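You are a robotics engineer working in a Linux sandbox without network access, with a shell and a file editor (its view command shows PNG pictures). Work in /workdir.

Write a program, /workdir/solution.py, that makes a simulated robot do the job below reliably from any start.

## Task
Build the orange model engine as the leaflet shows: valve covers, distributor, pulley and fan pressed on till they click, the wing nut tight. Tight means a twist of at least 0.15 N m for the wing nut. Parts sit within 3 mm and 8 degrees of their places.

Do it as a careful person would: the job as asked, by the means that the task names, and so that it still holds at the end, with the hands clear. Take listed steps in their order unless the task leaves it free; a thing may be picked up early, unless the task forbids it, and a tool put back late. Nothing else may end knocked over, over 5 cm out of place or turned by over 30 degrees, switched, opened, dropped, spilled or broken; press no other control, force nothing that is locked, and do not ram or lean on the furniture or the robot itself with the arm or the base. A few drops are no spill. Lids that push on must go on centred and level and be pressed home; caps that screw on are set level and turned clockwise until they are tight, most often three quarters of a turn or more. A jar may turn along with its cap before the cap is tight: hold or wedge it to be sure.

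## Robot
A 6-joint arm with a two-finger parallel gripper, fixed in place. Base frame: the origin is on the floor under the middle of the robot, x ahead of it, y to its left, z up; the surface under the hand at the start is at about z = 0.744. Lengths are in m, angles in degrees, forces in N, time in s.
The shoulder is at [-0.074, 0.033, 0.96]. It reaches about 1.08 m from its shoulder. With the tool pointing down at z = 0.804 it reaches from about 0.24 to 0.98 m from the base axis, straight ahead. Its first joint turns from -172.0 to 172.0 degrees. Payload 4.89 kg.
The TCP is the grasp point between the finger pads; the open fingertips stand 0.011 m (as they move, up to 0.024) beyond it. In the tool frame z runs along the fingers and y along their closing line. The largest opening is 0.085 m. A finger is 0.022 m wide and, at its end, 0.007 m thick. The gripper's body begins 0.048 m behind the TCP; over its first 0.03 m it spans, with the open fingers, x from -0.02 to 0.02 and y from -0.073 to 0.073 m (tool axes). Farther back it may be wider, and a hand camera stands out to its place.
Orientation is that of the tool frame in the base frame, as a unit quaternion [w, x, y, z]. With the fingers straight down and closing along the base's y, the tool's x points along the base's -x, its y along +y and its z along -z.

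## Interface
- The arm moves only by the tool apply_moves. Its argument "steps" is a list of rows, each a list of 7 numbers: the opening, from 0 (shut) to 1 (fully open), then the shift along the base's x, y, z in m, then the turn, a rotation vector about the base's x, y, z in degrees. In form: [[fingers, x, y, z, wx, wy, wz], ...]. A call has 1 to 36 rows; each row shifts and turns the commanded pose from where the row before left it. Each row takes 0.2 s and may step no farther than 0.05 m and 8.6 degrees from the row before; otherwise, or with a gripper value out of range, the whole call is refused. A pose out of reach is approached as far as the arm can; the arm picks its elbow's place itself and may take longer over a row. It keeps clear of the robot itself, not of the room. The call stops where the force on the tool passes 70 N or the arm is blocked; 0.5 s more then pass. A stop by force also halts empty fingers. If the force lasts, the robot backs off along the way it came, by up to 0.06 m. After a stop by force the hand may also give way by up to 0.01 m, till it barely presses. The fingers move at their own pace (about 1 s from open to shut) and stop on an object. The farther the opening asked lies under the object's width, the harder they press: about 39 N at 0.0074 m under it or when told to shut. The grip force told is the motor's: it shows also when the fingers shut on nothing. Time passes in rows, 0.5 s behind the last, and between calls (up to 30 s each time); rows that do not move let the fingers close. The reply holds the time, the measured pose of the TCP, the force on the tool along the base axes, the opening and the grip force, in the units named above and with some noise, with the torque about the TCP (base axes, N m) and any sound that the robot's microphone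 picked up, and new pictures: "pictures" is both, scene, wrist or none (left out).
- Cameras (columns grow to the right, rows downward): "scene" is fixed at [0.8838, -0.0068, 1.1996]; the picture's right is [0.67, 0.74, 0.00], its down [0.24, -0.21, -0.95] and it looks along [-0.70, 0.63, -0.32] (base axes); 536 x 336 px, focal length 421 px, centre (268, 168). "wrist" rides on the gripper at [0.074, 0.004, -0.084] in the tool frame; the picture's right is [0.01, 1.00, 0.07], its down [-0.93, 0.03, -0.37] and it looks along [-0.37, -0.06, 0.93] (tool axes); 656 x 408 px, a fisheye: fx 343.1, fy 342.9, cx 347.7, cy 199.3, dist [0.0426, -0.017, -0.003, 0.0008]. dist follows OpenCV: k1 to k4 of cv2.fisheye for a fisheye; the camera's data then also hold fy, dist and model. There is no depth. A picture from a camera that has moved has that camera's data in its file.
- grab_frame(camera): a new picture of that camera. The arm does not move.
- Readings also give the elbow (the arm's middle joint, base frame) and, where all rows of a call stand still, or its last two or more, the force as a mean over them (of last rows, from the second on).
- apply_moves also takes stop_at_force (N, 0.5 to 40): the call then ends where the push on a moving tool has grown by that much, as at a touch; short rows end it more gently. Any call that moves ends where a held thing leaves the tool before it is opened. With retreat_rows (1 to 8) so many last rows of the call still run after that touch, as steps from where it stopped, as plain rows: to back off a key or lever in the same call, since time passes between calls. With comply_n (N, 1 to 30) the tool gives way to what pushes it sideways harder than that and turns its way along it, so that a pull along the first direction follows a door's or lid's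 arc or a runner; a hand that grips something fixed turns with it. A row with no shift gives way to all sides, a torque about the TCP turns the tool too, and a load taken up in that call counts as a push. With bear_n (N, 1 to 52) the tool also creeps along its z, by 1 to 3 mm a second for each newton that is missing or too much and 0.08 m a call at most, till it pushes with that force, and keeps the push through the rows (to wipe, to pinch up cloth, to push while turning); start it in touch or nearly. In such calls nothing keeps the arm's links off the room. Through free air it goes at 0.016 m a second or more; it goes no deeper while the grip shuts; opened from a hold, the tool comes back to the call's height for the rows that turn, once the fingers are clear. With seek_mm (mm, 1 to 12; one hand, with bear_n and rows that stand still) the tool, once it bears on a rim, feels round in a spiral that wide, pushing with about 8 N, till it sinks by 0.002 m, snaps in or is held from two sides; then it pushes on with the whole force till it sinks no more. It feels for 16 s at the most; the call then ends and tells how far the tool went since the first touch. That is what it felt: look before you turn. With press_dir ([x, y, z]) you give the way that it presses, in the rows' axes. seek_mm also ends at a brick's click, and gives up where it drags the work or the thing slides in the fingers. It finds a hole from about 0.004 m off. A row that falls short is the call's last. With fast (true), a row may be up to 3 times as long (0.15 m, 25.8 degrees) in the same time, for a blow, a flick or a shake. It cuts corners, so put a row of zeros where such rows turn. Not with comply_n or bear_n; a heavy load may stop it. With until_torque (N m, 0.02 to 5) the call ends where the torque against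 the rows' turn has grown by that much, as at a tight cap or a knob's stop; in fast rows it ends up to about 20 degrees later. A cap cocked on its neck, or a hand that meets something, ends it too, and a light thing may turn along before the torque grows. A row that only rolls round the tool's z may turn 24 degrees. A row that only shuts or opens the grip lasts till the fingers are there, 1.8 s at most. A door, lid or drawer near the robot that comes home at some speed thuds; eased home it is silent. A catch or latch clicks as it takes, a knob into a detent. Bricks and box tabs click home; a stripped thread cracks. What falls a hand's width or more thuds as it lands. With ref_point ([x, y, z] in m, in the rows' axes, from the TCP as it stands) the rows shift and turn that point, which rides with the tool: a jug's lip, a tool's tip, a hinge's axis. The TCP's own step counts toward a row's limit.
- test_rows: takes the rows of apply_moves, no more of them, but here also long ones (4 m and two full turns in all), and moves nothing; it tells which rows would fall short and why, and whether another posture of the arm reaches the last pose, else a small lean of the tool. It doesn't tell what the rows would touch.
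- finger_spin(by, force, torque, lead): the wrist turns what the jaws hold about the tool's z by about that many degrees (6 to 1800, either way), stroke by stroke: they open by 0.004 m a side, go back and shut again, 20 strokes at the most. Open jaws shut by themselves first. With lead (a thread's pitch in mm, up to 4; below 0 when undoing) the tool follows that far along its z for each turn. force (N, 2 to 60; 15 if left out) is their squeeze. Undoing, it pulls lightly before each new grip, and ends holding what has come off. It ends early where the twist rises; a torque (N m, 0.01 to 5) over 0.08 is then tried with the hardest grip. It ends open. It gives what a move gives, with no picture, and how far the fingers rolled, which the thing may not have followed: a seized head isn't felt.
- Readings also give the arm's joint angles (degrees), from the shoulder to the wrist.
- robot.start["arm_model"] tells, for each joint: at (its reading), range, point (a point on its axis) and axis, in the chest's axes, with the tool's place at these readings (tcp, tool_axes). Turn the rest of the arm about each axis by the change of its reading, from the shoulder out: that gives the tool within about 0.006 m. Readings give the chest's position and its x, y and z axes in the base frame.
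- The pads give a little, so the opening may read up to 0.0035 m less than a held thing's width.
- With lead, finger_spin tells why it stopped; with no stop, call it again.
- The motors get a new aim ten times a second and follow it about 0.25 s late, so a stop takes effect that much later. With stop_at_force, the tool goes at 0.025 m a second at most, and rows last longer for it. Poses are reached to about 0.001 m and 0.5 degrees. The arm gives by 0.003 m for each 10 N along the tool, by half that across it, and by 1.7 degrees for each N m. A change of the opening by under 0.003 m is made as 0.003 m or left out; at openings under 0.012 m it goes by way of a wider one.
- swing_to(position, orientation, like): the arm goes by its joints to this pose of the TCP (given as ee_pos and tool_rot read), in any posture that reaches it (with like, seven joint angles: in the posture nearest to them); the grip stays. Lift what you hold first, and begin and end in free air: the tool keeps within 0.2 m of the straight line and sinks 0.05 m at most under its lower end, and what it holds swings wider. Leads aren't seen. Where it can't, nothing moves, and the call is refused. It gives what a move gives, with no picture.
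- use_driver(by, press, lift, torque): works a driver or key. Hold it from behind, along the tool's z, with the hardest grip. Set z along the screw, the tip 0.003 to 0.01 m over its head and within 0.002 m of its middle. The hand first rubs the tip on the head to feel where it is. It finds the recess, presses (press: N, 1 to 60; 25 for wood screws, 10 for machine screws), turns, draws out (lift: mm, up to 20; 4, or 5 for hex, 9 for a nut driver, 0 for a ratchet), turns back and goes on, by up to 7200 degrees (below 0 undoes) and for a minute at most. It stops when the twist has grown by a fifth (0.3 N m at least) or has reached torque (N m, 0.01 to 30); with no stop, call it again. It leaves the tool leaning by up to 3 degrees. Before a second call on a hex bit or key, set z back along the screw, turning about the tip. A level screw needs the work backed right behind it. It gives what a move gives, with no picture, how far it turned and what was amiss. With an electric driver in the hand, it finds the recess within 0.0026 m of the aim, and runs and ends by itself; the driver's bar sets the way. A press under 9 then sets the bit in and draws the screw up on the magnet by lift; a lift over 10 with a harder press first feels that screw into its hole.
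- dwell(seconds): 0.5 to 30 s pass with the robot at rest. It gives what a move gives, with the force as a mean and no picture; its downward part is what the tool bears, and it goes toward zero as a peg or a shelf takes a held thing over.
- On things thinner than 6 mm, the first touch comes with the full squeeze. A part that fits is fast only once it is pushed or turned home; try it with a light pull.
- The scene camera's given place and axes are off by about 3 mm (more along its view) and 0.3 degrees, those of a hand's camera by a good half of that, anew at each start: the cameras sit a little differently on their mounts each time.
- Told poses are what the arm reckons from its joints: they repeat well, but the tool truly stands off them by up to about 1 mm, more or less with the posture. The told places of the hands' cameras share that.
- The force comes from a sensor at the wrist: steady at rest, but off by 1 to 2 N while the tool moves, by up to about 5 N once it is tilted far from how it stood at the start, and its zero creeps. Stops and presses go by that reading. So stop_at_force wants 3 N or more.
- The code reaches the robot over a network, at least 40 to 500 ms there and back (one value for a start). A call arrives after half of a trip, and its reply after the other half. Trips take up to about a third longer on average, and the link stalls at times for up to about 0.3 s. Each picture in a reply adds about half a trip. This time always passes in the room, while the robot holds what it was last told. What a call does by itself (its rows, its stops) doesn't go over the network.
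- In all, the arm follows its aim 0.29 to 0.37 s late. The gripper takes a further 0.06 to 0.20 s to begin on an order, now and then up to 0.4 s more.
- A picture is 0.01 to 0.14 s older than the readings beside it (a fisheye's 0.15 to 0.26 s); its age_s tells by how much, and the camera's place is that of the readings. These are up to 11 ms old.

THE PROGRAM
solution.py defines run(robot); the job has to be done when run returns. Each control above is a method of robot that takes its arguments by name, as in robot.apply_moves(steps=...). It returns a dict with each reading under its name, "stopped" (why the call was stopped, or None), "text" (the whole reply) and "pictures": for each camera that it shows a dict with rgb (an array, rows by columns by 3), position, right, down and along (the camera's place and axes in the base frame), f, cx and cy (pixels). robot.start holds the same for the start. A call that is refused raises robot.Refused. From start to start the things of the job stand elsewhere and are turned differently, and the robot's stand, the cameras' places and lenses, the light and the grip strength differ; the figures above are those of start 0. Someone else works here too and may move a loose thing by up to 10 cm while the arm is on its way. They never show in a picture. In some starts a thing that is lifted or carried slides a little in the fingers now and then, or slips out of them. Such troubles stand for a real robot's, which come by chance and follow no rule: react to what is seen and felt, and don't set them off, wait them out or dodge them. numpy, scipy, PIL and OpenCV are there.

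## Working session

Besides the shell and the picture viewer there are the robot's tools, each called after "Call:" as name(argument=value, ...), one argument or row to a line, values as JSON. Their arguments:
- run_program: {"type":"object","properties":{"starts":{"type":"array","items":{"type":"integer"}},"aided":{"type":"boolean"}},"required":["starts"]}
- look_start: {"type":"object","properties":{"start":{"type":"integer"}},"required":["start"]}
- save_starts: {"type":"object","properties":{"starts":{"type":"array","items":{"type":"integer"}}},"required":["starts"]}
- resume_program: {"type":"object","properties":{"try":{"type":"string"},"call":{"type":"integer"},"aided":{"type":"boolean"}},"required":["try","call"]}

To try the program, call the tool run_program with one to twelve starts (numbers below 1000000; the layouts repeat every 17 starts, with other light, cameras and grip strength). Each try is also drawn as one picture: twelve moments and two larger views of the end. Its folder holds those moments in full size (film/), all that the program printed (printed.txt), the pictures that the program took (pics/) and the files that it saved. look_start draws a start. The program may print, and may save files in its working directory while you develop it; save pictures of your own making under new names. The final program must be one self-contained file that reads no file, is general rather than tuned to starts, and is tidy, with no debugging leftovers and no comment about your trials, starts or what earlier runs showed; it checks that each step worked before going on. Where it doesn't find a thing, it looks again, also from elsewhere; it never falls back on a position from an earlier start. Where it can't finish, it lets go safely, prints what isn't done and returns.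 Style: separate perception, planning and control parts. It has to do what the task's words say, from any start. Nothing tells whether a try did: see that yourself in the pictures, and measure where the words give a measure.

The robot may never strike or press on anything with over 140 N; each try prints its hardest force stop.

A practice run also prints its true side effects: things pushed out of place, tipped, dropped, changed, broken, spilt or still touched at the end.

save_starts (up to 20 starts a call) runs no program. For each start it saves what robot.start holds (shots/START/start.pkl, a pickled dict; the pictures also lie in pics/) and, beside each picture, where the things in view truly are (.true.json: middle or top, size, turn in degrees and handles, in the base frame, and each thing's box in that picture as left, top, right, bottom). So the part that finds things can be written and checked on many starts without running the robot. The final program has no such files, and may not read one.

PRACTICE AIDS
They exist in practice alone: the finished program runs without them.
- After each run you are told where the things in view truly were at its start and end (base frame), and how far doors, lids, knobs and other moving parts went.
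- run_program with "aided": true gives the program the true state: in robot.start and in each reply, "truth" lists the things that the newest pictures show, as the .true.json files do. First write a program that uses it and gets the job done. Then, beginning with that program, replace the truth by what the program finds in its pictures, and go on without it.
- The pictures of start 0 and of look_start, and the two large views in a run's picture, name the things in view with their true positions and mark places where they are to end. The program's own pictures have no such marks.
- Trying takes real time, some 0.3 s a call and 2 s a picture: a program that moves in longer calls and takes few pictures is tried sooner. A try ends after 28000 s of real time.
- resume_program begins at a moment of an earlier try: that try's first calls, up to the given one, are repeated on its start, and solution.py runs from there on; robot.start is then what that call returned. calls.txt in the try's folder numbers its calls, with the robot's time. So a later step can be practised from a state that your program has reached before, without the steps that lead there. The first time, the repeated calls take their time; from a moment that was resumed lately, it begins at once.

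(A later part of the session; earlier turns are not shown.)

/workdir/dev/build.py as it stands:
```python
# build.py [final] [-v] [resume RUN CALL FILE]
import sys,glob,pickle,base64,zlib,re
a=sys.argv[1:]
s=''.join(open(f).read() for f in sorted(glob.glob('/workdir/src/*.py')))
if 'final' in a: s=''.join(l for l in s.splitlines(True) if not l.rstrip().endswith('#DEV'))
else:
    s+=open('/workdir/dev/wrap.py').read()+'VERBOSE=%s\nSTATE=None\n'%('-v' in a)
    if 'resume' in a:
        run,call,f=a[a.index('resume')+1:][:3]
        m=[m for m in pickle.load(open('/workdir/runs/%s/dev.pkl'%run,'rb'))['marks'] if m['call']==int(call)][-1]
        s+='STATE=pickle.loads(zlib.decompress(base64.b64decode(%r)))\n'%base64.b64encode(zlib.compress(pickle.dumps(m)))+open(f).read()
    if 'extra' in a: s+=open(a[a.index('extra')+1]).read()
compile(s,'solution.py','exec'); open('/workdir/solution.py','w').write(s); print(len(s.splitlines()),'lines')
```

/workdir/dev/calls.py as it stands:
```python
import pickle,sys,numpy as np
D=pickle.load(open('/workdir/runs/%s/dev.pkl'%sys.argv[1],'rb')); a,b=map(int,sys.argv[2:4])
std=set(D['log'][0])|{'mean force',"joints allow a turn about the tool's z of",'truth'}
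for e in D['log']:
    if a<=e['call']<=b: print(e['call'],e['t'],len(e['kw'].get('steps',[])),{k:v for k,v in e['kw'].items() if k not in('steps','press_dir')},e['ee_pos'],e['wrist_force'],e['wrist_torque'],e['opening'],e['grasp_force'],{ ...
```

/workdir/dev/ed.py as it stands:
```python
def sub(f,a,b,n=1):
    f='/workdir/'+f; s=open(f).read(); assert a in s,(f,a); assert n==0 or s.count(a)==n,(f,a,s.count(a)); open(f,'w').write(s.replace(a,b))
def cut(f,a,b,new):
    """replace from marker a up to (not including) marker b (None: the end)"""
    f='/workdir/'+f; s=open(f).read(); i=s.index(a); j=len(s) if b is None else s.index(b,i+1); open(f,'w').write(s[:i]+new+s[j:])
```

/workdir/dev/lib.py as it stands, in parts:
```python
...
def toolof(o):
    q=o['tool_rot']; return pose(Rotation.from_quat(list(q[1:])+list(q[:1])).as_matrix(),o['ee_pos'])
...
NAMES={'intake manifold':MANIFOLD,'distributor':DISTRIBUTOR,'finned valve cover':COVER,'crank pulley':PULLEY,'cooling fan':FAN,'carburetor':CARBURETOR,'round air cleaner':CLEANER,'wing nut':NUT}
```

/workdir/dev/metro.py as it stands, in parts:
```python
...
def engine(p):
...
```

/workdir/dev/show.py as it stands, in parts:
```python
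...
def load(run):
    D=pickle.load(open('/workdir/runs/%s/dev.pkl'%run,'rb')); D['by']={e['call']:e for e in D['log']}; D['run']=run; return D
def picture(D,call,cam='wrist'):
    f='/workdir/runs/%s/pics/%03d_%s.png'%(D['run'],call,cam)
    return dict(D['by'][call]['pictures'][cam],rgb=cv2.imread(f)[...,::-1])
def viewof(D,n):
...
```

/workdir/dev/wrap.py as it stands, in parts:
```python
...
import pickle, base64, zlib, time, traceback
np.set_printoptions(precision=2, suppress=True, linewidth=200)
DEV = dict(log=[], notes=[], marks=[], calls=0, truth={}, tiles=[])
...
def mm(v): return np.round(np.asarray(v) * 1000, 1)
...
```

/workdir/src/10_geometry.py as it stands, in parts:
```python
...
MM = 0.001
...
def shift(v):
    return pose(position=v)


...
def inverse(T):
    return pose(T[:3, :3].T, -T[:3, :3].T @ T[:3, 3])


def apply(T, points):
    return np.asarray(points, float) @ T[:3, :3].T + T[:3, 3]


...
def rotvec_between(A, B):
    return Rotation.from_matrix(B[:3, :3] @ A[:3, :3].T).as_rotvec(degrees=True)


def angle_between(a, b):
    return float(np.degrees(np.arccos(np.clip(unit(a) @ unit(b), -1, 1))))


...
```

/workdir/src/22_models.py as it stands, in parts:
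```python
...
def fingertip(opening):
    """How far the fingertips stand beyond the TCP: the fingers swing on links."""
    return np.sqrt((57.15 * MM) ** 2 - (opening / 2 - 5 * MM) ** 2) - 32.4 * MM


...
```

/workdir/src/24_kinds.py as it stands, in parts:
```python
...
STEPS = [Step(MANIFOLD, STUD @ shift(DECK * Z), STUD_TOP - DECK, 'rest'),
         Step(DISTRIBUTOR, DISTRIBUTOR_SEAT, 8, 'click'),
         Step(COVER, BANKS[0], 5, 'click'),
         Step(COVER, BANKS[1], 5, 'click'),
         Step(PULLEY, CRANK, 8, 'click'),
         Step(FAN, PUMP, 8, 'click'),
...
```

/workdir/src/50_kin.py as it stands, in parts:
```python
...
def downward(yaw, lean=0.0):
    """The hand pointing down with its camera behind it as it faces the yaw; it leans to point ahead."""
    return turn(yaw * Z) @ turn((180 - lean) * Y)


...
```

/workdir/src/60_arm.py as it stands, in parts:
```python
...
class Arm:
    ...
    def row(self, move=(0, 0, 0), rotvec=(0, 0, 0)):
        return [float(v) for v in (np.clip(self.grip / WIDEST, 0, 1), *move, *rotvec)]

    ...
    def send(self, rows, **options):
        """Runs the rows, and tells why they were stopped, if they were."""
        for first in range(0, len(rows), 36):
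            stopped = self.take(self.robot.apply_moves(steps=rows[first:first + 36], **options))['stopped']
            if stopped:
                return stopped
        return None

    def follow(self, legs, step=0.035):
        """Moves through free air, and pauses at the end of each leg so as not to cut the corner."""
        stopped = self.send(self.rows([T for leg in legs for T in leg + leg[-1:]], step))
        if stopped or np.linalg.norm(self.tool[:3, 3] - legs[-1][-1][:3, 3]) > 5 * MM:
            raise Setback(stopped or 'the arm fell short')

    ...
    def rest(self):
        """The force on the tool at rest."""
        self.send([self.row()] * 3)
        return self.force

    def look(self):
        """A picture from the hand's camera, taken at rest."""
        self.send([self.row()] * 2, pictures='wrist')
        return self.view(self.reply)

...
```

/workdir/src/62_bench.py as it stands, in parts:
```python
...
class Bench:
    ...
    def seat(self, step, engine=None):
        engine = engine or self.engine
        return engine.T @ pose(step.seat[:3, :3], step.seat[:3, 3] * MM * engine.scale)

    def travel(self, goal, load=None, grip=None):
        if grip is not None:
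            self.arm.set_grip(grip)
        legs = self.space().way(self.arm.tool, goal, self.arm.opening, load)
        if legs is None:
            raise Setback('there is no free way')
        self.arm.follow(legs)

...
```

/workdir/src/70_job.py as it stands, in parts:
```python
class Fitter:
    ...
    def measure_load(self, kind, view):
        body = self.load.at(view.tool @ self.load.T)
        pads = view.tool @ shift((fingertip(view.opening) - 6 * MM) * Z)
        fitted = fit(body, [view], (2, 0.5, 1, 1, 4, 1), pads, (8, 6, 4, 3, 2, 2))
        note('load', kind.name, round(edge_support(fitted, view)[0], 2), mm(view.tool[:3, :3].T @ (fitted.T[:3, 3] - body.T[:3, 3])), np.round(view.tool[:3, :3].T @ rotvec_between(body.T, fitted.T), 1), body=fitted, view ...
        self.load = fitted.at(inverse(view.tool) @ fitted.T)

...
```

```bash
cd /workdir && python - <<'EOF'
exec(open('/workdir/dev/ed.py').read())
sub('dev/show.py',"""    f='/workdir/runs/%s/pics/%03d_%s.png'%(D['run'],call,cam)
""","""    cs=[e['call'] for e in D['log'] if cam in (e.get('pictures') or {})]
    f=sorted(glob.glob('/workdir/runs/%s/pics/*_%s.png'%(D['run'],cam)),key=lambda f:int(os.path.basename(f).split('_')[0]))[cs.index(call)-len(cs)]
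""")
sub('dev/wrap.py',"np.set_printoptions(precision=2, suppress=True, linewidth=200)","np.set_printoptions(precision=2, suppress=True, linewidth=200, legacy='1.25')")
EOF
python dev/show.py 010_start12 'load|seated|pregrasp' 330 5
cat > tmp/r1.py <<'EOF'
def resumed(f, part, transfer, seat):
    arm=f.arm; home, axis = seat @ inverse(f.load.T), seat[:3, 2]; f0=arm.rest()
    def w(tag): print(DEV['calls'],tag, mm(seat[:3, :3].T @ (arm.tool[:3, 3] - home[:3, 3])), np.round(seat[:3, :3].T @ (arm.force-f0), 1),{k: str(v)[:40] for k, v in arm.reply.items() if k not in START and 'joints' not in k and 'mean' not in k})
    arm.send([arm.row(-3*MM*axis)])
    for i in range(17):
        arm.send([arm.row(-1.5*MM*axis)]+[arm.row()]*3); w('step')
        if (arm.force-f0)@axis>50: break
    f.measure_load(part.kind,arm.look())
EOF
python dev/build.py -v resume 010_start12 48 tmp/r1.py
```

```text
1625 lines
```

View /workdir/tmp/a.png

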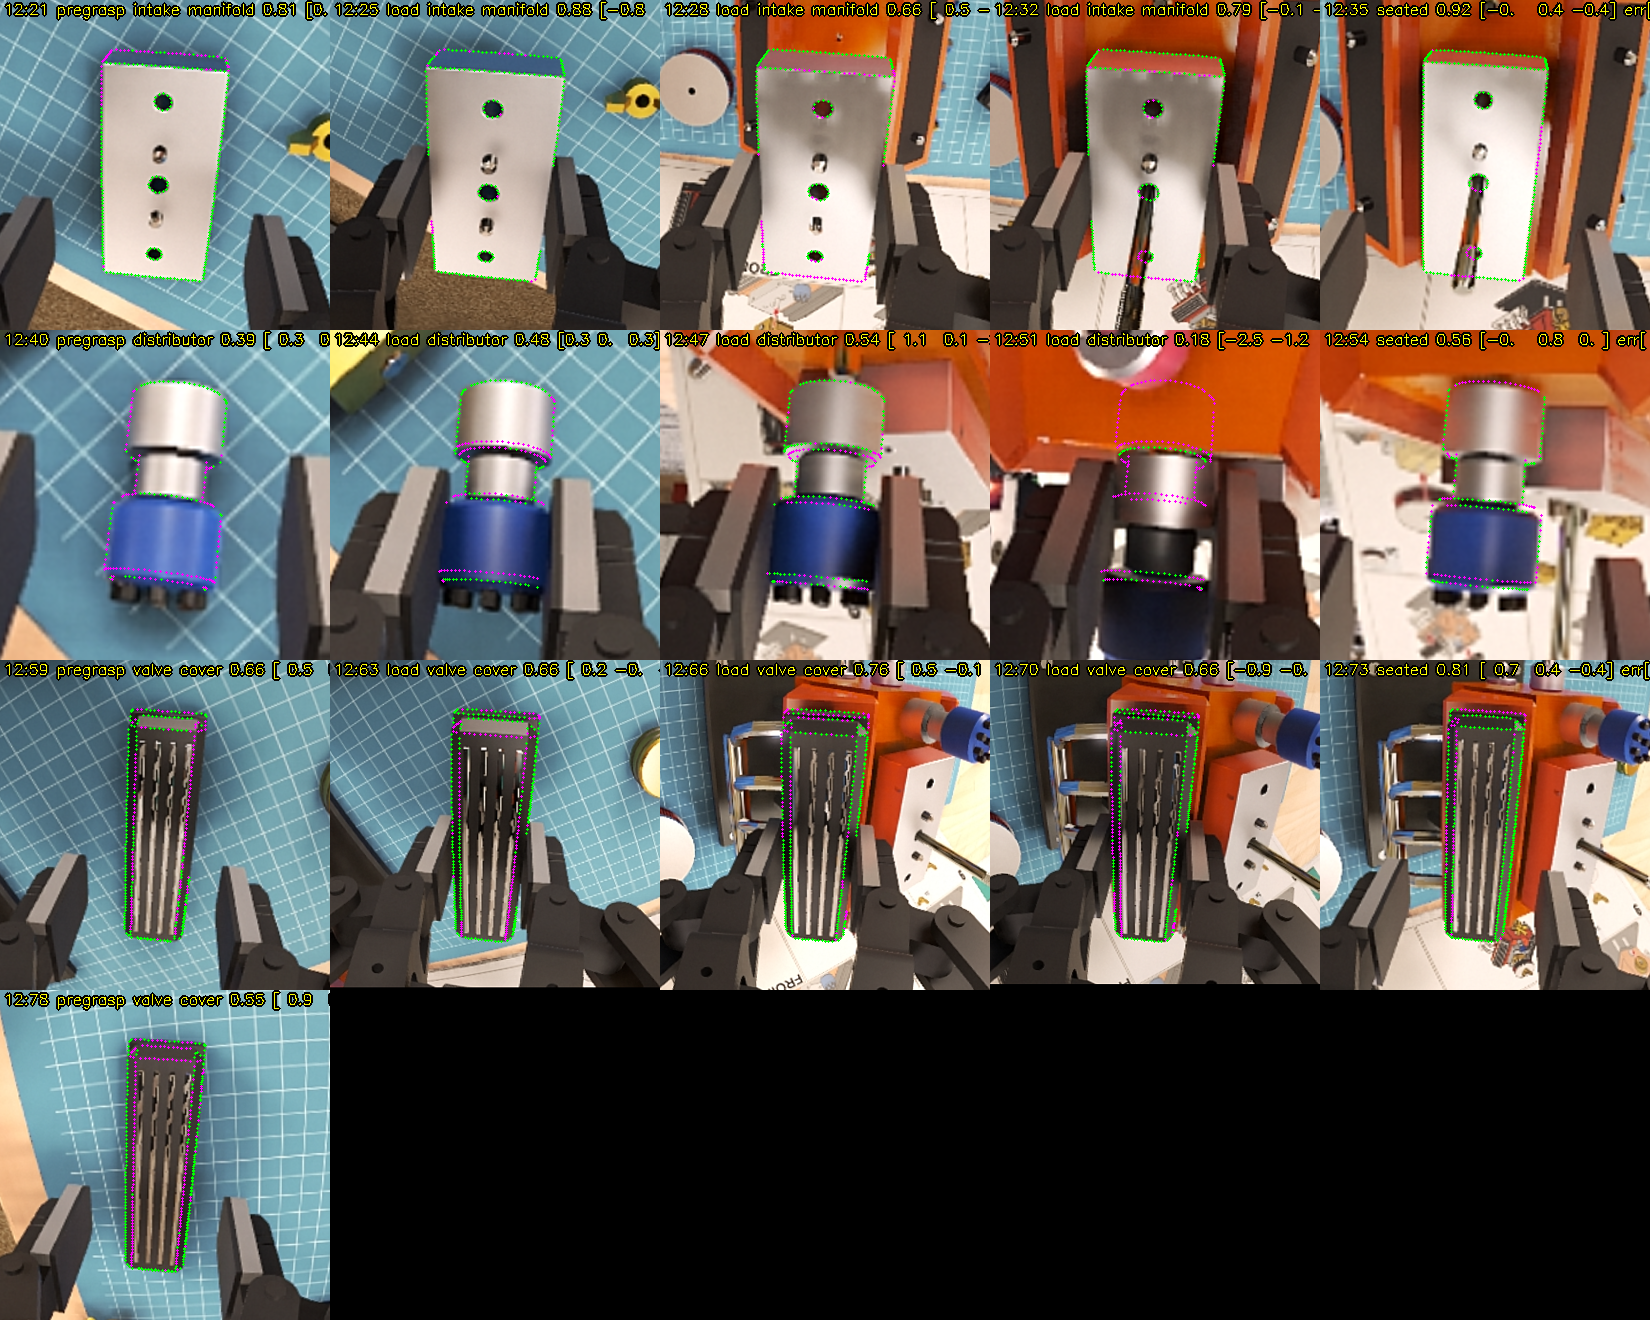

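Call:
resume_program(
  try="010_start12",
  call=48,
  aided=true,
)

```text
start 12: the program ran to its end; ended at 189 s after 20 calls; force stops 0; side effects: v8 distributor is still touched; picture: runs/011_start12/film.png
truly, at the start (base frame, m): intake manifold middle [0.517, 0.516, 0.762], turned 110.0 degrees; carburetor middle [0.401, 0.453, 0.763], turned -10.0 degrees; round air cleaner middle [0.443, 0.626, 0.76], turned -175.0 degrees; distributor middle [0.463, 0.435, 0.761], turned 121.0 degrees; finned valve cover middle [0.14, 0.507, 0.759], turned 71.0 degrees; finned valve cover middle [0.172, 0.625, 0.759], turned 141.0 degrees; crank pulley middle [0.09, 0.653, 0.758], turned 12.0 degrees; cooling fan middle [0.247, 0.448, 0.765], turned -102.0 degrees; wing nut middle [0.482, 0.563, 0.759], turned -69.0 degrees; model engine leaflet middle [0.338, 0.821, 0.882], turned -10.0 degrees
truly, at the end (base frame, m): intake manifold middle [0.319, 0.601, 0.875], turned 171.0 degrees; carburetor middle [0.401, 0.453, 0.763], turned -10.0 degrees; round air cleaner middle [0.443, 0.626, 0.76], turned -175.0 degrees; distributor middle [0.31, 0.547, 0.882], turned -118.0 degrees; finned valve cover middle [0.14, 0.507, 0.759], turned 71.0 degrees; finned valve cover middle [0.172, 0.625, 0.759], turned 141.0 degrees; crank pulley middle [0.09, 0.653, 0.758], turned 12.0 degrees; cooling fan middle [0.247, 0.448, 0.765], turned -102.0 degrees; wing nut middle [0.482, 0.563, 0.759], turned -69.0 degrees; model engine leaflet middle [0.338, 0.821, 0.882], turned -10.0 degrees; boxed car middle [-0.1, 0.608, 0.793], turned 7.0 degrees
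truly, parts that move: flat teal box right side turns from 90 (shut) to 0 (open) degrees: 0 at the start, 0 to 0 on the way, 0 at the end; flat teal box right front ear turns from 90 (shut) to 0 (open) degrees: -0 at the start, -0 to -0 on the way, -0 at the end; flat teal box right back ear turns from 90 (shut) to 0 (open) degrees: 0 at the start, 0 to 0 on the way, 0 at the end; flat teal box right lid wing turns from 90 (shut) to 0 (open) degrees: 0 at the start, 0 to 0 on the way, 0 at the end
51 step [0.  0.2 9.8] [-0.3 -1.   1.2] {}
52 step [ 0.1 -0.2  7.6] [-0.2 -1.7  1.2] {}
53 step [-0.  -0.2  6.4] [-0.2 -0.7  0.8] {}
54 step [ 0.  -0.4  5.4] [-0.3 -0.3  0.4] {}
55 step [-0.1 -0.2  3.2] [-0.3 -0.6  0.9] {}
56 step [-0.  -0.2  2.1] [-0.3 -0.9  1.1] {}
57 step [ 0.1 -0.6  0.9] [ 0.5 -1.   2.6] {}
58 step [ 0.1 -0.8  0.7] [ 0.5 -0.8  5.8] {}
59 step [ 0.2 -0.5  0.6] [-0.4 -2.4  8.4] {}
60 step [ 0.2 -0.8  0.2] [-0.1 -0.9 12.6] {}
61 step [ 0.2 -0.8  0. ] [-1.  -3.  15.3] {}
62 step [-0.2 -0.3 -0.8] [-2.4  0.5 16.3] {'heard': 'snap'}
63 step [-0.3 -0.3 -0.8] [-1.1  0.2 19.4] {}
64 step [-0.2 -0.4 -0.9] [-0.9  0.2 21.6] {}
65 step [-0.3 -0.5 -1. ] [-1.1 -0.1 25.9] {}
66 step [-0.3 -0.6 -1.1] [-1.2 -0.4 27.5] {}
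67 step [-0.1 -0.4 -1.4] [-1.5 -0.5 31. ] {}
68 load distributor 0.59 [ 1.2  0.1 -2.3] [-0.1  4.2  0.1] err[-0.6 -0.5 -0.5]
calls 68 real 38s cpu 1s
```

```bash
cd /workdir && cat > tmp/r1.py <<'EOF'
def resumed(f):
    arm,bench=f.arm,f.bench; s=bench.engine.scale
    for i,h,off in ((1,34,0),(2,16,0),(0,16,-0.03)):
        seat=bench.seat(STEPS[i]); axis=seat[:3,2]
        home=seat@shift((h*s*MM+fingertip(0))*Z+off*Y)@downward(90)
        bench.travel(shift(.03*axis)@home,grip=0.0); arm.follow([[shift(.006*axis)@home]],.008); f0=arm.rest()
        out=[]
        for k in range(14):
            arm.send([arm.row(-(1.5 if k<5 else 2.5)*MM*axis)]+[arm.row()]*3); F=(arm.force-f0)@axis
            out.append('%.1f:%.0f%s'%((arm.tool[:3,3]-home[:3,3])@axis*1e3,F,arm.reply.get('heard','')))
            if F>(44 if i else 8): break
        print(i,' '.join(out))
        arm.send([arm.row(.01*axis)]*5)
EOF
python dev/build.py -v resume 010_start12 73 tmp/r1.py
```

```text
1630 lines
```

Call:
resume_program(
  try="010_start12",
  call=73,
)

```text
start 12: the program ran to its end; ended at 318 s after 49 calls; force stops 0; side effects: none; picture: runs/012_start12/film.png
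truly, at the start (base frame, m): intake manifold middle [0.517, 0.516, 0.762], turned 110.0 degrees; carburetor middle [0.401, 0.453, 0.763], turned -10.0 degrees; round air cleaner middle [0.443, 0.626, 0.76], turned -175.0 degrees; distributor middle [0.463, 0.435, 0.761], turned 121.0 degrees; finned valve cover middle [0.14, 0.507, 0.759], turned 71.0 degrees; finned valve cover middle [0.172, 0.625, 0.759], turned 141.0 degrees; crank pulley middle [0.09, 0.653, 0.758], turned 12.0 degrees; cooling fan middle [0.247, 0.448, 0.765], turned -102.0 degrees; wing nut middle [0.482, 0.563, 0.759], turned -69.0 degrees; model engine leaflet middle [0.338, 0.821, 0.882], turned -10.0 degrees
truly, at the end (base frame, m): intake manifold middle [0.319, 0.601, 0.875], turned 171.0 degrees; carburetor middle [0.401, 0.453, 0.763], turned -10.0 degrees; round air cleaner middle [0.443, 0.626, 0.76], turned -175.0 degrees; distributor middle [0.31, 0.547, 0.882], turned -118.0 degrees; finned valve cover middle [0.14, 0.507, 0.759], turned 71.0 degrees; finned valve cover middle [0.366, 0.585, 0.866], turned 171.0 degrees; crank pulley middle [0.09, 0.653, 0.758], turned 12.0 degrees; cooling fan middle [0.247, 0.448, 0.765], turned -102.0 degrees; wing nut middle [0.482, 0.563, 0.759], turned -69.0 degrees; model engine leaflet middle [0.338, 0.821, 0.882], turned -10.0 degrees; boxed car middle [-0.1, 0.608, 0.793], turned 7.0 degrees
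truly, parts that move: flat teal box right side turns from 90 (shut) to 0 (open) degrees: 0 at the start, 0 to 0 on the way, 0 at the end; flat teal box right back ear turns from 90 (shut) to 0 (open) degrees: 0 at the start, 0 to 0 on the way, 0 at the end; flat teal box right front ear turns from 90 (shut) to 0 (open) degrees: -0 at the start, -0 to -0 on the way, -0 at the end; flat teal box right lid wing turns from 90 (shut) to 0 (open) degrees: 0 at the start, 0 to 0 on the way, 0 at the end
1 4.4:-0 2.4:-0 1.3:-0 0.7:2 0.7:4 0.6:10 0.5:15 -0.4:19snap -0.4:24 -0.5:30 -0.5:35 -0.5:41 -0.6:46
2 5.2:0 4.0:0 1.9:-0 0.5:0 -0.4:2 -0.4:7 -0.4:12 -0.4:18 -0.4:23 -0.4:28 -0.4:33 -0.6:38 -0.6:43 -0.6:49
0 4.4:0 3.5:0 1.2:0 0.4:-0 -0.5:2 -0.5:7 -0.5:13
calls 122 real 97s cpu 1s
```

```bash
cd /workdir && python dev/calls.py 010_start12 67 73; cat > tmp/r1.py <<'EOF'
def resumed(f, part, transfer, seat):
    arm=f.arm; home, axis = seat @ inverse(f.load.T), seat[:3, 2]; f0=arm.rest()
    def w(tag): print(DEV['calls'],tag, mm(seat[:3, :3].T @ (arm.tool[:3, 3] - home[:3, 3])), np.round(seat[:3, :3].T @ (arm.force-f0), 1),{k: str(v)[:40] for k, v in arm.reply.items() if k not in START and 'joints' not in k and 'mean' not in k})
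    arm.send([arm.row(-3*MM*axis)])
    for i in range(20):
        arm.send([arm.row(-1.5*MM*axis)]+[arm.row()]*3); w('step')
        if (arm.force-f0)@axis>50: break
    f.measure_load(part.kind,arm.look())
EOF
python dev/build.py -v resume 010_start12 67 tmp/r1.py
```

```text
67 210.8 2 {} [0.3846, 0.5819, 0.888] [-0.2, 0.0, 2.7] [-0.05, -0.3, -0.02] 0.028 39.8 {}
68 213.2 7 {'stop_at_force': 5} [0.3787, 0.5838, 0.8811] [-0.7, -0.6, 3.4] [-0.05, -0.36, -0.02] 0.028 40.7 {'stopped in row 7': 'the force on the tool changed by as much as w'}
69 219.6 6 {'bear_n': 45, 'seek_mm': 3} [0.3756, 0.5835, 0.8789] [-0.4, 0.8, 3.2] [-0.13, -0.32, 0.04] 0.028 40.5 {'the tool went since the first touch': '[-0.0028, 0.0, -0.0023]', 'stopped in row 6': 'it sank and bears again, or is held from two '}
70 220.9 2 {'pictures': 'wrist'} [0.376, 0.5834, 0.8788] [-0.2, 0.1, 2.5] [-0.04, -0.23, 0.0] 0.028 39.8 {}
71 222.9 2 {} [0.376, 0.5834, 0.8788] [-0.3, 0.2, 3.0] [-0.05, -0.28, 0.0] 0.044 0.1 {}
72 225.1 6 {} [0.4011, 0.5804, 0.9091] [-0.5, 0.7, 3.3] [-0.12, -0.32, 0.03] 0.044 0.0 {}
73 226.4 2 {'pictures': 'wrist'} [0.401, 0.5804, 0.9091] [-0.4, 0.3, 3.4] [-0.07, -0.32, 0.0] 0.044 0.1 {}
1625 lines
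```

Call:
resume_program(
  try="010_start12",
  call=67,
)

```text
start 12: the program ran to its end; ended at 250 s after 23 calls; force stops 0; side effects: v8 cover is still touched; picture: runs/013_start12/film.png
truly, at the start (base frame, m): intake manifold middle [0.517, 0.516, 0.762], turned 110.0 degrees; carburetor middle [0.401, 0.453, 0.763], turned -10.0 degrees; round air cleaner middle [0.443, 0.626, 0.76], turned -175.0 degrees; distributor middle [0.463, 0.435, 0.761], turned 121.0 degrees; finned valve cover middle [0.14, 0.507, 0.759], turned 71.0 degrees; finned valve cover middle [0.172, 0.625, 0.759], turned 141.0 degrees; crank pulley middle [0.09, 0.653, 0.758], turned 12.0 degrees; cooling fan middle [0.247, 0.448, 0.765], turned -102.0 degrees; wing nut middle [0.482, 0.563, 0.759], turned -69.0 degrees; model engine leaflet middle [0.338, 0.821, 0.882], turned -10.0 degrees
truly, at the end (base frame, m): intake manifold middle [0.319, 0.601, 0.875], turned 171.0 degrees; carburetor middle [0.401, 0.453, 0.763], turned -10.0 degrees; round air cleaner middle [0.443, 0.626, 0.76], turned -175.0 degrees; distributor middle [0.31, 0.547, 0.883], turned -118.0 degrees; finned valve cover middle [0.14, 0.507, 0.759], turned 71.0 degrees; finned valve cover middle [0.366, 0.585, 0.866], turned 171.0 degrees; crank pulley middle [0.09, 0.653, 0.758], turned 12.0 degrees; cooling fan middle [0.247, 0.448, 0.765], turned -102.0 degrees; wing nut middle [0.482, 0.563, 0.759], turned -69.0 degrees; model engine leaflet middle [0.338, 0.821, 0.882], turned -10.0 degrees
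truly, parts that move: flat teal box right side turns from 90 (shut) to 0 (open) degrees: 0 at the start, 0 to 0 on the way, 0 at the end; flat teal box right back ear turns from 90 (shut) to 0 (open) degrees: 0 at the start, 0 to 0 on the way, 0 at the end; flat teal box right front ear turns from 90 (shut) to 0 (open) degrees: -0 at the start, -0 to -0 on the way, -0 at the end; flat teal box right lid wing turns from 90 (shut) to 0 (open) degrees: 0 at the start, 0 to 0 on the way, 0 at the end
70 step [ 0.4 -0.7  6.6] [-0.3 -0.1 -0.2] {}
71 step [ 0.6 -0.1  5.2] [ 0.1 -0.3  0. ] {}
72 step [ 0.1 -0.4  3. ] [0.3 0.1 0.1] {}
73 step [ 0.5 -0.3  2.4] [-1.9  0.2  0.6] {}
74 step [ 0.6 -0.4 -0.2] [-1.7  0.   0.7] {}
75 step [ 0.6 -0.6 -0.6] [-2.   0.3  2.4] {}
76 step [ 0.5 -0.6 -0.7] [-1.8 -0.1  6. ] {}
77 step [ 0.6 -0.6 -0.8] [-3.5 -0.4  7.7] {}
78 step [ 0.6 -0.6 -0.8] [-2.7 -0.4 11.1] {}
79 step [ 0.5 -0.8 -0.8] [-2.6  1.6 13.6] {}
80 step [ 0.6 -0.7 -0.9] [-5.  -1.  17.9] {}
81 step [ 0.3 -0.5 -1.8] [-4.6 -0.  19.8] {'heard': 'snap'}
82 step [ 0.3 -0.5 -1.8] [-5.2  1.3 20.6] {}
83 step [ 0.4 -0.6 -1.8] [-5.9  1.  25.7] {}
84 step [ 0.4 -0.6 -2.2] [-5.   1.1 28.8] {}
85 step [ 0.4 -0.6 -2.2] [-6.6  0.7 31.3] {}
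86 step [ 0.2 -0.5 -3.2] [-5.6  0.6 32. ] {}
87 step [ 0.3 -0.5 -3.3] [-5.7  0.5 34.5] {}
88 step [ 0.2 -0.6 -3.5] [-7.8 -0.2 36. ] {}
89 step [ 0.1 -0.5 -3.6] [-6.8 -0.3 39.3] {}
90 load valve cover 0.71 [-0.5  0.  -3.3] [ 0.2 -0.4  0.2]
calls 90 real 52s cpu 1s
```

```bash
cd /workdir && python - <<'EOF'
exec(open('dev/show.py').read())
D=load('010_start12')
for c in list(range(45,55))+list(range(65,72)):
    T=toolof(D['by'][c]); print(c,round(angle_between(-T[:3,2],Z),1),rotvec_between(toolof(D['by'][c-1]),T).round(1))
EOF
```

```text
45 44.7 [   2.1 -100.3   93.5]
46 44.5 [-0.4 -0.2 -0.5]
47 44.5 [0. 0. 0.]
48 47.9 [ 3.2 -1.3  0.4]
49 48.0 [ 0.1  0.1 -0.1]
50 58.3 [ 8.7 -5.6 -0.5]
51 58.4 [ 0.1 -0.1  0. ]
52 58.4 [ 0.   0.  -0.1]
53 58.4 [-0.  -0.   0.1]
54 58.4 [0. 0. 0.]
65 39.4 [-0.   0.1  0.1]
66 39.4 [-0.  -0.  -0.1]
67 40.3 [-0.2  1.   0.4]
68 40.2 [ 0.1 -0.1 -0. ]
69 39.0 [ 0.  -1.3 -0.3]
70 39.0 [-0.1  0.  -0.2]
71 39.0 [0. 0. 0.]
```

```bash
cd /workdir && python - <<'EOF'
exec(open('dev/lib.py').read())
C=pickle.load(open('tmp/calib.pkl','rb'))
for d,c in C.items():
    print(d[14:],[(t['name'][:14],(apply(inverse(c['T']),t['centre'])*1e3).round().astype(int).tolist(),t.get('size')) for t in c['truth'] if 'centre' in t and t['name'] not in NAMES and 'flat teal' not in t['name'] and 'model eng' not in t['name'] and np.linalg.norm(apply(inverse(c['T']),t['centre']))<.55])
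EOF
```

```text
0 [('boxed car', [-370, 51, 12], [0.09, 0.038, 0.028])]
1 [('boxed car', [-414, -5, 12], [0.089, 0.037, 0.027])]
2 [('boxed car', [-381, 28, 13], [0.081, 0.034, 0.03])]
3 [('boxed car', [-424, 20, 18], [0.092, 0.039, 0.028])]
4 [('boxed car', [-405, 20, 13], [0.089, 0.037, 0.03])]
5 [('boxed car', [-357, 3, 12], [0.081, 0.034, 0.027])]
6 [('boxed car', [-390, -40, 15], [0.083, 0.035, 0.03])]
7 [('boxed car', [-385, -48, 13], [0.082, 0.034, 0.03])]
8 [('boxed car', [-354, 52, 19], [0.093, 0.039, 0.029])]
9 [('boxed car', [-434, -31, 13], [0.088, 0.037, 0.029])]
10 [('boxed car', [-417, 44, 17], [0.084, 0.035, 0.027])]
11 [('boxed car', [-373, -22, 12], [0.092, 0.039, 0.028])]
12 [('boxed car', [-414, -50, 42], [0.089, 0.037, 0.03])]
13 [('boxed car', [-386, -24, 13], [0.091, 0.038, 0.028])]
14 [('boxed car', [-416, 38, 16], [0.082, 0.035, 0.028])]
15 [('boxed car', [-346, -39, 13], [0.084, 0.035, 0.028])]
16 [('boxed car', [-421, 5, 13], [0.091, 0.038, 0.028])]
```

```bash
cd /workdir && wc -l src/*.py dev/*.py && cat src/10_geometry.py src/20_shape.py src/22_models.py
```

```text
   66 src/10_geometry.py
  173 src/20_shape.py
   71 src/22_models.py
  123 src/24_kinds.py
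  138 src/30_view.py
   92 src/32_fit.py
   92 src/33_plan.py
   70 src/34_engine.py
   66 src/36_parts.py
   58 src/50_kin.py
   94 src/52_space.py
  189 src/54_grips.py
   86 src/60_arm.py
  113 src/62_bench.py
  108 src/70_job.py
   71 dev/base.py
   13 dev/build.py
    5 dev/calls.py
   11 dev/e1.py
   30 dev/e2.py
    5 dev/ed.py
   20 dev/lib.py
  109 dev/metro.py
   15 dev/mont.py
   19 dev/show.py
   75 dev/wrap.py
 1912 total
import functools
import itertools
from typing import NamedTuple

import cv2
import numpy as np
from scipy import ndimage
from scipy.spatial import ConvexHull, cKDTree
from scipy.spatial.transform import Rotation

MM = 0.001
X, Y, Z = np.eye(3)


# ======================================================================================
# Geometry: poses are 4 x 4 matrices, lengths in m, angles in degrees
# ======================================================================================

def unit(v):
    v = np.asarray(v, float)
    return v / (np.linalg.norm(v, axis=-1, keepdims=True) + 1e-12)


def pose(rotation=np.eye(3), position=(0, 0, 0)):
    T = np.eye(4)
    T[:3, :3], T[:3, 3] = rotation, position
    return T


def shift(v):
    return pose(position=v)


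def turn(rotvec):
    return pose(Rotation.from_rotvec(rotvec, degrees=True).as_matrix())


def inverse(T):
    return pose(T[:3, :3].T, -T[:3, :3].T @ T[:3, 3])


def apply(T, points):
    return np.asarray(points, float) @ T[:3, :3].T + T[:3, 3]


def about(point, rotvec):
    """A turn about an axis through a point."""
    return shift(point) @ turn(rotvec) @ shift(-np.asarray(point, float))


def rotvec_between(A, B):
    return Rotation.from_matrix(B[:3, :3] @ A[:3, :3].T).as_rotvec(degrees=True)


def angle_between(a, b):
    return float(np.degrees(np.arccos(np.clip(unit(a) @ unit(b), -1, 1))))


def heading(v):
    return float(np.degrees(np.arctan2(v[1], v[0])))


def blend(A, B, share):
    """The pose that lies this share of the way from A to B."""
    rotation = turn(share * rotvec_between(A, B)) @ A
    return pose(rotation[:3, :3], A[:3, 3] + share * (B[:3, 3] - A[:3, 3]))


# ======================================================================================
# Models: the kit and the hand, in mm at scale 1
# ======================================================================================

def both(a):
    return -a, a


class Shape:
    """A rigid thing, given in mm, as convex solids and the edges that a camera sees on them."""

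    def __init__(self, spacing=1.2):
        self.spacing = spacing
        self.solids = []                 # (planes, corners)
        self.barrels = []                # (frame, radius, heights)
        self.edges = np.zeros((0, 4, 3))  # point, tangent and the normals of the two faces

    def _add_edges(self, frame, points, *directions):
        rows = [apply(frame, points) * MM]
        rows += [np.broadcast_to(d, points.shape) @ frame[:3, :3].T for d in directions]
        self.edges = np.concatenate([self.edges, np.stack(rows, 1)])

    def _line(self, frame, a, b, normal, other_normal):
        count = int(np.linalg.norm(b - a) / self.spacing - 0.513)
        if count > 1:
            share = np.arange(1, count + 1)[:, None] / (count + 1)
            self._add_edges(frame, a + share * (b - a), unit(b - a), normal, other_normal)

    def _ring(self, frame, radius, z, normal, other_normal):
        count = max(10, int(2 * np.pi * radius / self.spacing))
        a = np.arange(count)[:, None] * 2 * np.pi / count
        out = np.cos(a) * X + np.sin(a) * Y
        self._add_edges(frame, radius * out + z * Z, np.cross(Z, out),
                        normal[0] * out + normal[1] * Z, other_normal[0] * out + other_normal[1] * Z)

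    def hull(self, corners, frame=np.eye(4), edges=True):
        corners = apply(frame, corners)
        planes = []
        for plane in ConvexHull(corners).equations:
            if all(plane[:3] @ known[:3] < 1 - 1e-8 for known in planes):
                planes.append(plane)
        planes = np.array(planes)
        self.solids.append((planes * [1, 1, 1, MM], corners * MM))
        if edges:
            lies_on = np.abs(corners @ planes[:, :3].T + planes[:, 3]) < 1e-6
            for i, j in itertools.combinations(range(len(corners)), 2):
                faces = planes[lies_on[i] & lies_on[j], :3]
                if len(faces) == 2:
                    self._line(np.eye(4), corners[i], corners[j], *faces)
        return self

    def box(self, xs, ys, zs, frame=np.eye(4), bevel=0.0, edges=True):
        corners = np.array(list(itertools.product(xs, ys, zs)), float)
        if bevel:
            inward = bevel * np.sign(corners.mean(0) - corners)
            corners = np.concatenate([corners + inward * (1 - axis) for axis in (X, Y, Z)])
        return self.hull(corners, frame, edges)

    def prism(self, outline_xz, ys, frame=np.eye(4), edges=True):
        return self.hull([(x, y, z) for x, z in outline_xz for y in ys], frame, edges)

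    def lathe(self, profile, frame=np.eye(4), edges=True):
        """A convex round solid; the profile lists (radius, z) from the bottom up."""
        angles = np.arange(20) * np.pi / 10
        self.hull([(r * np.cos(a), r * np.sin(a), z) for r, z in profile for a in angles], frame, False)
        if edges:
            pieces = list(zip(profile, profile[1:]))
            normals = [(0, -1)] + [unit((z1 - z0, r0 - r1)) for (r0, z0), (r1, z1) in pieces] + [(0, 1)]
            for k, (r, z) in enumerate(profile):
                self._ring(frame, r, z, normals[k], normals[k + 1])
            for (r0, z0), (r1, z1) in pieces:
                if r0 == r1:
                    heights = np.linspace(z0, z1, int((z1 - z0) / self.spacing + 1.513))[1:-1]
                    self.barrels.append((frame, r0, heights))
        return self

    def hole(self, radius, centre):
        """The rim of a round mark or hole in a face that looks up."""
        self._ring(shift(centre), radius, 0, (0, 1), (0, 1))
        return self

    def patch(self, xs, ys, frame):
        """The rim of a flat rectangle of another colour."""
        corners = np.array([(xs[i], ys[j], 0) for i, j in ((0, 0), (1, 0), (1, 1), (0, 1))], float)
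        for a, b in zip(corners, np.roll(corners, -1, 0)):
            self._line(frame, a, b, Z, Z)
        return self

    def corners(self):
        return np.concatenate([corners for _, corners in self.solids])

    def bounds(self):
        return self.corners().min(0), self.corners().max(0)

    def cloud(self):
        """Points strewn over the solids' edges and faces."""
        step, strewn = 2.5 * self.spacing * MM, []
        for _, corners in self.solids:
            for triangle in corners[ConvexHull(corners).simplices]:
                strewn += [np.linspace(a, b, int(np.linalg.norm(b - a) / step) + 2)
                           for a, b in itertools.combinations(triangle, 2)]
        points = np.concatenate([self.corners(), *strewn])
        return points[np.unique(np.round(points / min(step / 2, 3 * MM)), axis=0, return_index=True)[1]]

    def distance(self, points):
        """A lower bound on how far each point lies outside the shape."""
        return np.min([(points @ planes[:, :3].T + planes[:, 3]).max(1) for planes, _ in self.solids], 0)

    def hides(self, points, eye, margin=-0.1 * MM):
        """Which lines from the points to the eye pass through the shape grown by the margin."""
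        hidden = np.zeros(len(points), bool)
        for planes, _ in self.solids:
            near = points @ planes[:, :3].T + planes[:, 3] - margin
            far = planes[:, :3] @ eye + planes[:, 3] - margin
            crossing = near / (near - far + 1e-15)
            enter = np.where(near > 0, np.where(far > 0, 2, crossing), 0).max(1)
            leave = np.where((near <= 0) & (far > 0), crossing, 1).min(1)
            hidden |= enter < leave
        return hidden

    def seen_edges(self, eye):
        """Points and tangents of the edges seen from the eye, and which of them are outlines."""
        points, tangents = self.edges[:, 0], self.edges[:, 1]
        facing = np.einsum('nk,nfk->nf', unit(eye - points), self.edges[:, 2:])
        front = facing.max(1) > 0.02
        found = [(points[front], tangents[front], facing.min(1)[front] <= 0.02)]
        for frame, radius, heights in self.barrels:
            local = apply(inverse(frame), eye / MM)
            distance = np.hypot(local[0], local[1])
            if distance > 1.5 * radius:
                for side in (-1, 1):
                    a = np.arctan2(local[1], local[0]) + side * np.arccos(radius / distance)
                    line = radius * (np.cos(a) * X + np.sin(a) * Y) + heights[:, None] * Z
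                    found.append((apply(frame, line) * MM, np.tile(frame[:3, 2], (len(line), 1)),
                                  np.ones(len(line), bool)))
        points, tangents, outline = (np.concatenate(column) for column in zip(*found))
        seen = ~self.hides(points, eye)
        return points[seen], tangents[seen], outline[seen]


class Body:
    """A shape at a pose and a scale."""

    def __init__(self, shape, T, scale=1.0):
        self.shape, self.T, self.scale = shape, T, scale

    def at(self, T):
        return Body(self.shape, T, self.scale)

    def world(self, points):
        return apply(self.T, np.asarray(points, float) * self.scale)

    def local(self, points):
        return apply(inverse(self.T), points) / self.scale

    def distance(self, points):
        return self.shape.distance(self.local(points)) * self.scale

    def within(self, points, reach):
        """The distances of an array of points, up to the reach."""
        points, (low, high) = self.local(points), self.shape.bounds
        near = ((points > low - reach) & (points < high + reach)).all(-1)
        distances = np.full(near.shape, reach)
        if near.any():
            distances[near] = np.minimum(self.shape.distance(points[near]) * self.scale, reach)
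        return distances

    def hides(self, points, eye, margin):
        return self.shape.hides(self.local(points), self.local(eye), margin)


# The engine's frame lies on the mat under the block, with y toward its back and z up.
DECK = 104.0
STUD = shift((0, 8, 0))
STUD_TOP = 168.0
DISTRIBUTOR_SEAT = shift((0, -43, DECK))
BANKS = [turn(a * Z) @ shift((40.1, 0, 100)) @ turn(40 * Y) for a in (0, 180)]
CRANK = shift((0, -56, 56.2)) @ turn(90 * X)
PUMP = shift((0, -65, 88)) @ turn(90 * X)
LEAFLET_SLOPE = 62.0
WIDEST = 0.085


def engine_shape():
    shape = Shape(2.0).box(both(60), (-70, 64.8), (1, 7), bevel=1)
    for x, y in itertools.product(both(49.8), (-59.8, 55.1)):
        shape.hole(3.1, (x, y, 7.5))
    shape.prism([(side * x, z) for x, z in ((23, 46), (28, 70), (21, DECK)) for side in (-1, 1)], both(54))
    for bank in BANKS:
        shape.box(both(17), both(52), (-30, -0.1), bank, bevel=1.5).patch(both(11), both(46), bank)
    shape.lathe([(7.3, -13), (7.3, 0)], PUMP).lathe([(7.1, -4), (7.1, 0)], CRANK)
    for seat in (PUMP, CRANK, DISTRIBUTOR_SEAT):
        shape.lathe([(2.8, -1), (2.8, 8)], seat, edges=False)
    shape.lathe([(2.4, DECK - 1), (2.4, STUD_TOP)], STUD, edges=False)
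    for side in (-1, 1):
        pipes = [(side * x, z) for x, z in ((40, 76), (50, 86), (72, 72), (72, 46), (58, 44))]
        shape.prism(pipes, (-42, 64), edges=False)
    return shape.box(both(22), both(50), (7, 46), edges=False)


def fingertip(opening):
    """How far the fingertips stand beyond the TCP: the fingers swing on links."""
    return np.sqrt((57.15 * MM) ** 2 - (opening / 2 - 5 * MM) ** 2) - 32.4 * MM


@functools.lru_cache(maxsize=None)
def finger_shapes(opening_mm):
    """The fingers' ends and their links, at this opening."""
    half, tip = opening_mm / 2, fingertip(opening_mm * MM) / MM
    crank = np.radians(39 - 0.54 * opening_mm)
    knuckles = [(30.6 + 31.7 * np.cos(crank), -83.5 + 31.7 * np.sin(crank)), (half + 25.5, tip - 51), (36, -86)]
    outer = [(y + 6.5 * np.cos(a), z + 6.5 * np.sin(a)) for y, z in knuckles for a in np.arange(8) * np.pi / 4]
    inner = [(half + 1, tip - 39), (half + 14, tip - 39), (half + 14, tip - 49), (19, -80), (7, -80), (7, -70)]
    ends, links = Shape(1.2), Shape(2.5)
    for side in (np.eye(4), turn(180 * Z)):
        ends.box(both(11), (half, half + 7.5), (tip - 38, tip), side, edges=False)
        ends.box(both(9), (half + 6, half + 14), (tip - 40, tip - 3), side, edges=False)
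        links.hull([(x, y, z) for x in both(14) for y, z in outer + inner[1:2]], side, edges=False)
        links.hull([(x, y, z) for x in both(19.5) for y, z in inner], side, edges=False)
    return ends, links


def fingers(tool, opening):
    return [Body(shape, tool) for shape in finger_shapes(round(opening / MM))]


def wrist_shape(mount):
    """The hand behind the fingers, with its camera on this mount."""
    camera = pose(mount[:3, :3], mount[:3, 3] / MM)
    x, _, z = apply(camera, -12 * Z)
    palm = [(side * y, z) for y, z in ((18, -52), (43, -80), (38, -100)) for side in (-1, 1)]
    shape = Shape(3.0).lathe([(38, -200), (38, -93)], edges=False)
    shape.hull([(x, y, z) for x in both(20) for y, z in palm], edges=False)
    shape.prism([(35, -129), (35, -112), (x, z + 7), (x, z - 7)], both(12), edges=False)
    shape.box((-53, -33), both(18), (-116, -76), edges=False)
    return shape.box(both(13), both(13), (-26, 1), camera, edges=False)


ENGINE = engine_shape()
LEAFLET = Shape(5.0).box((-1000, 0), (0, 305), (-10, 0), turn(LEAFLET_SLOPE * X), edges=False)
```

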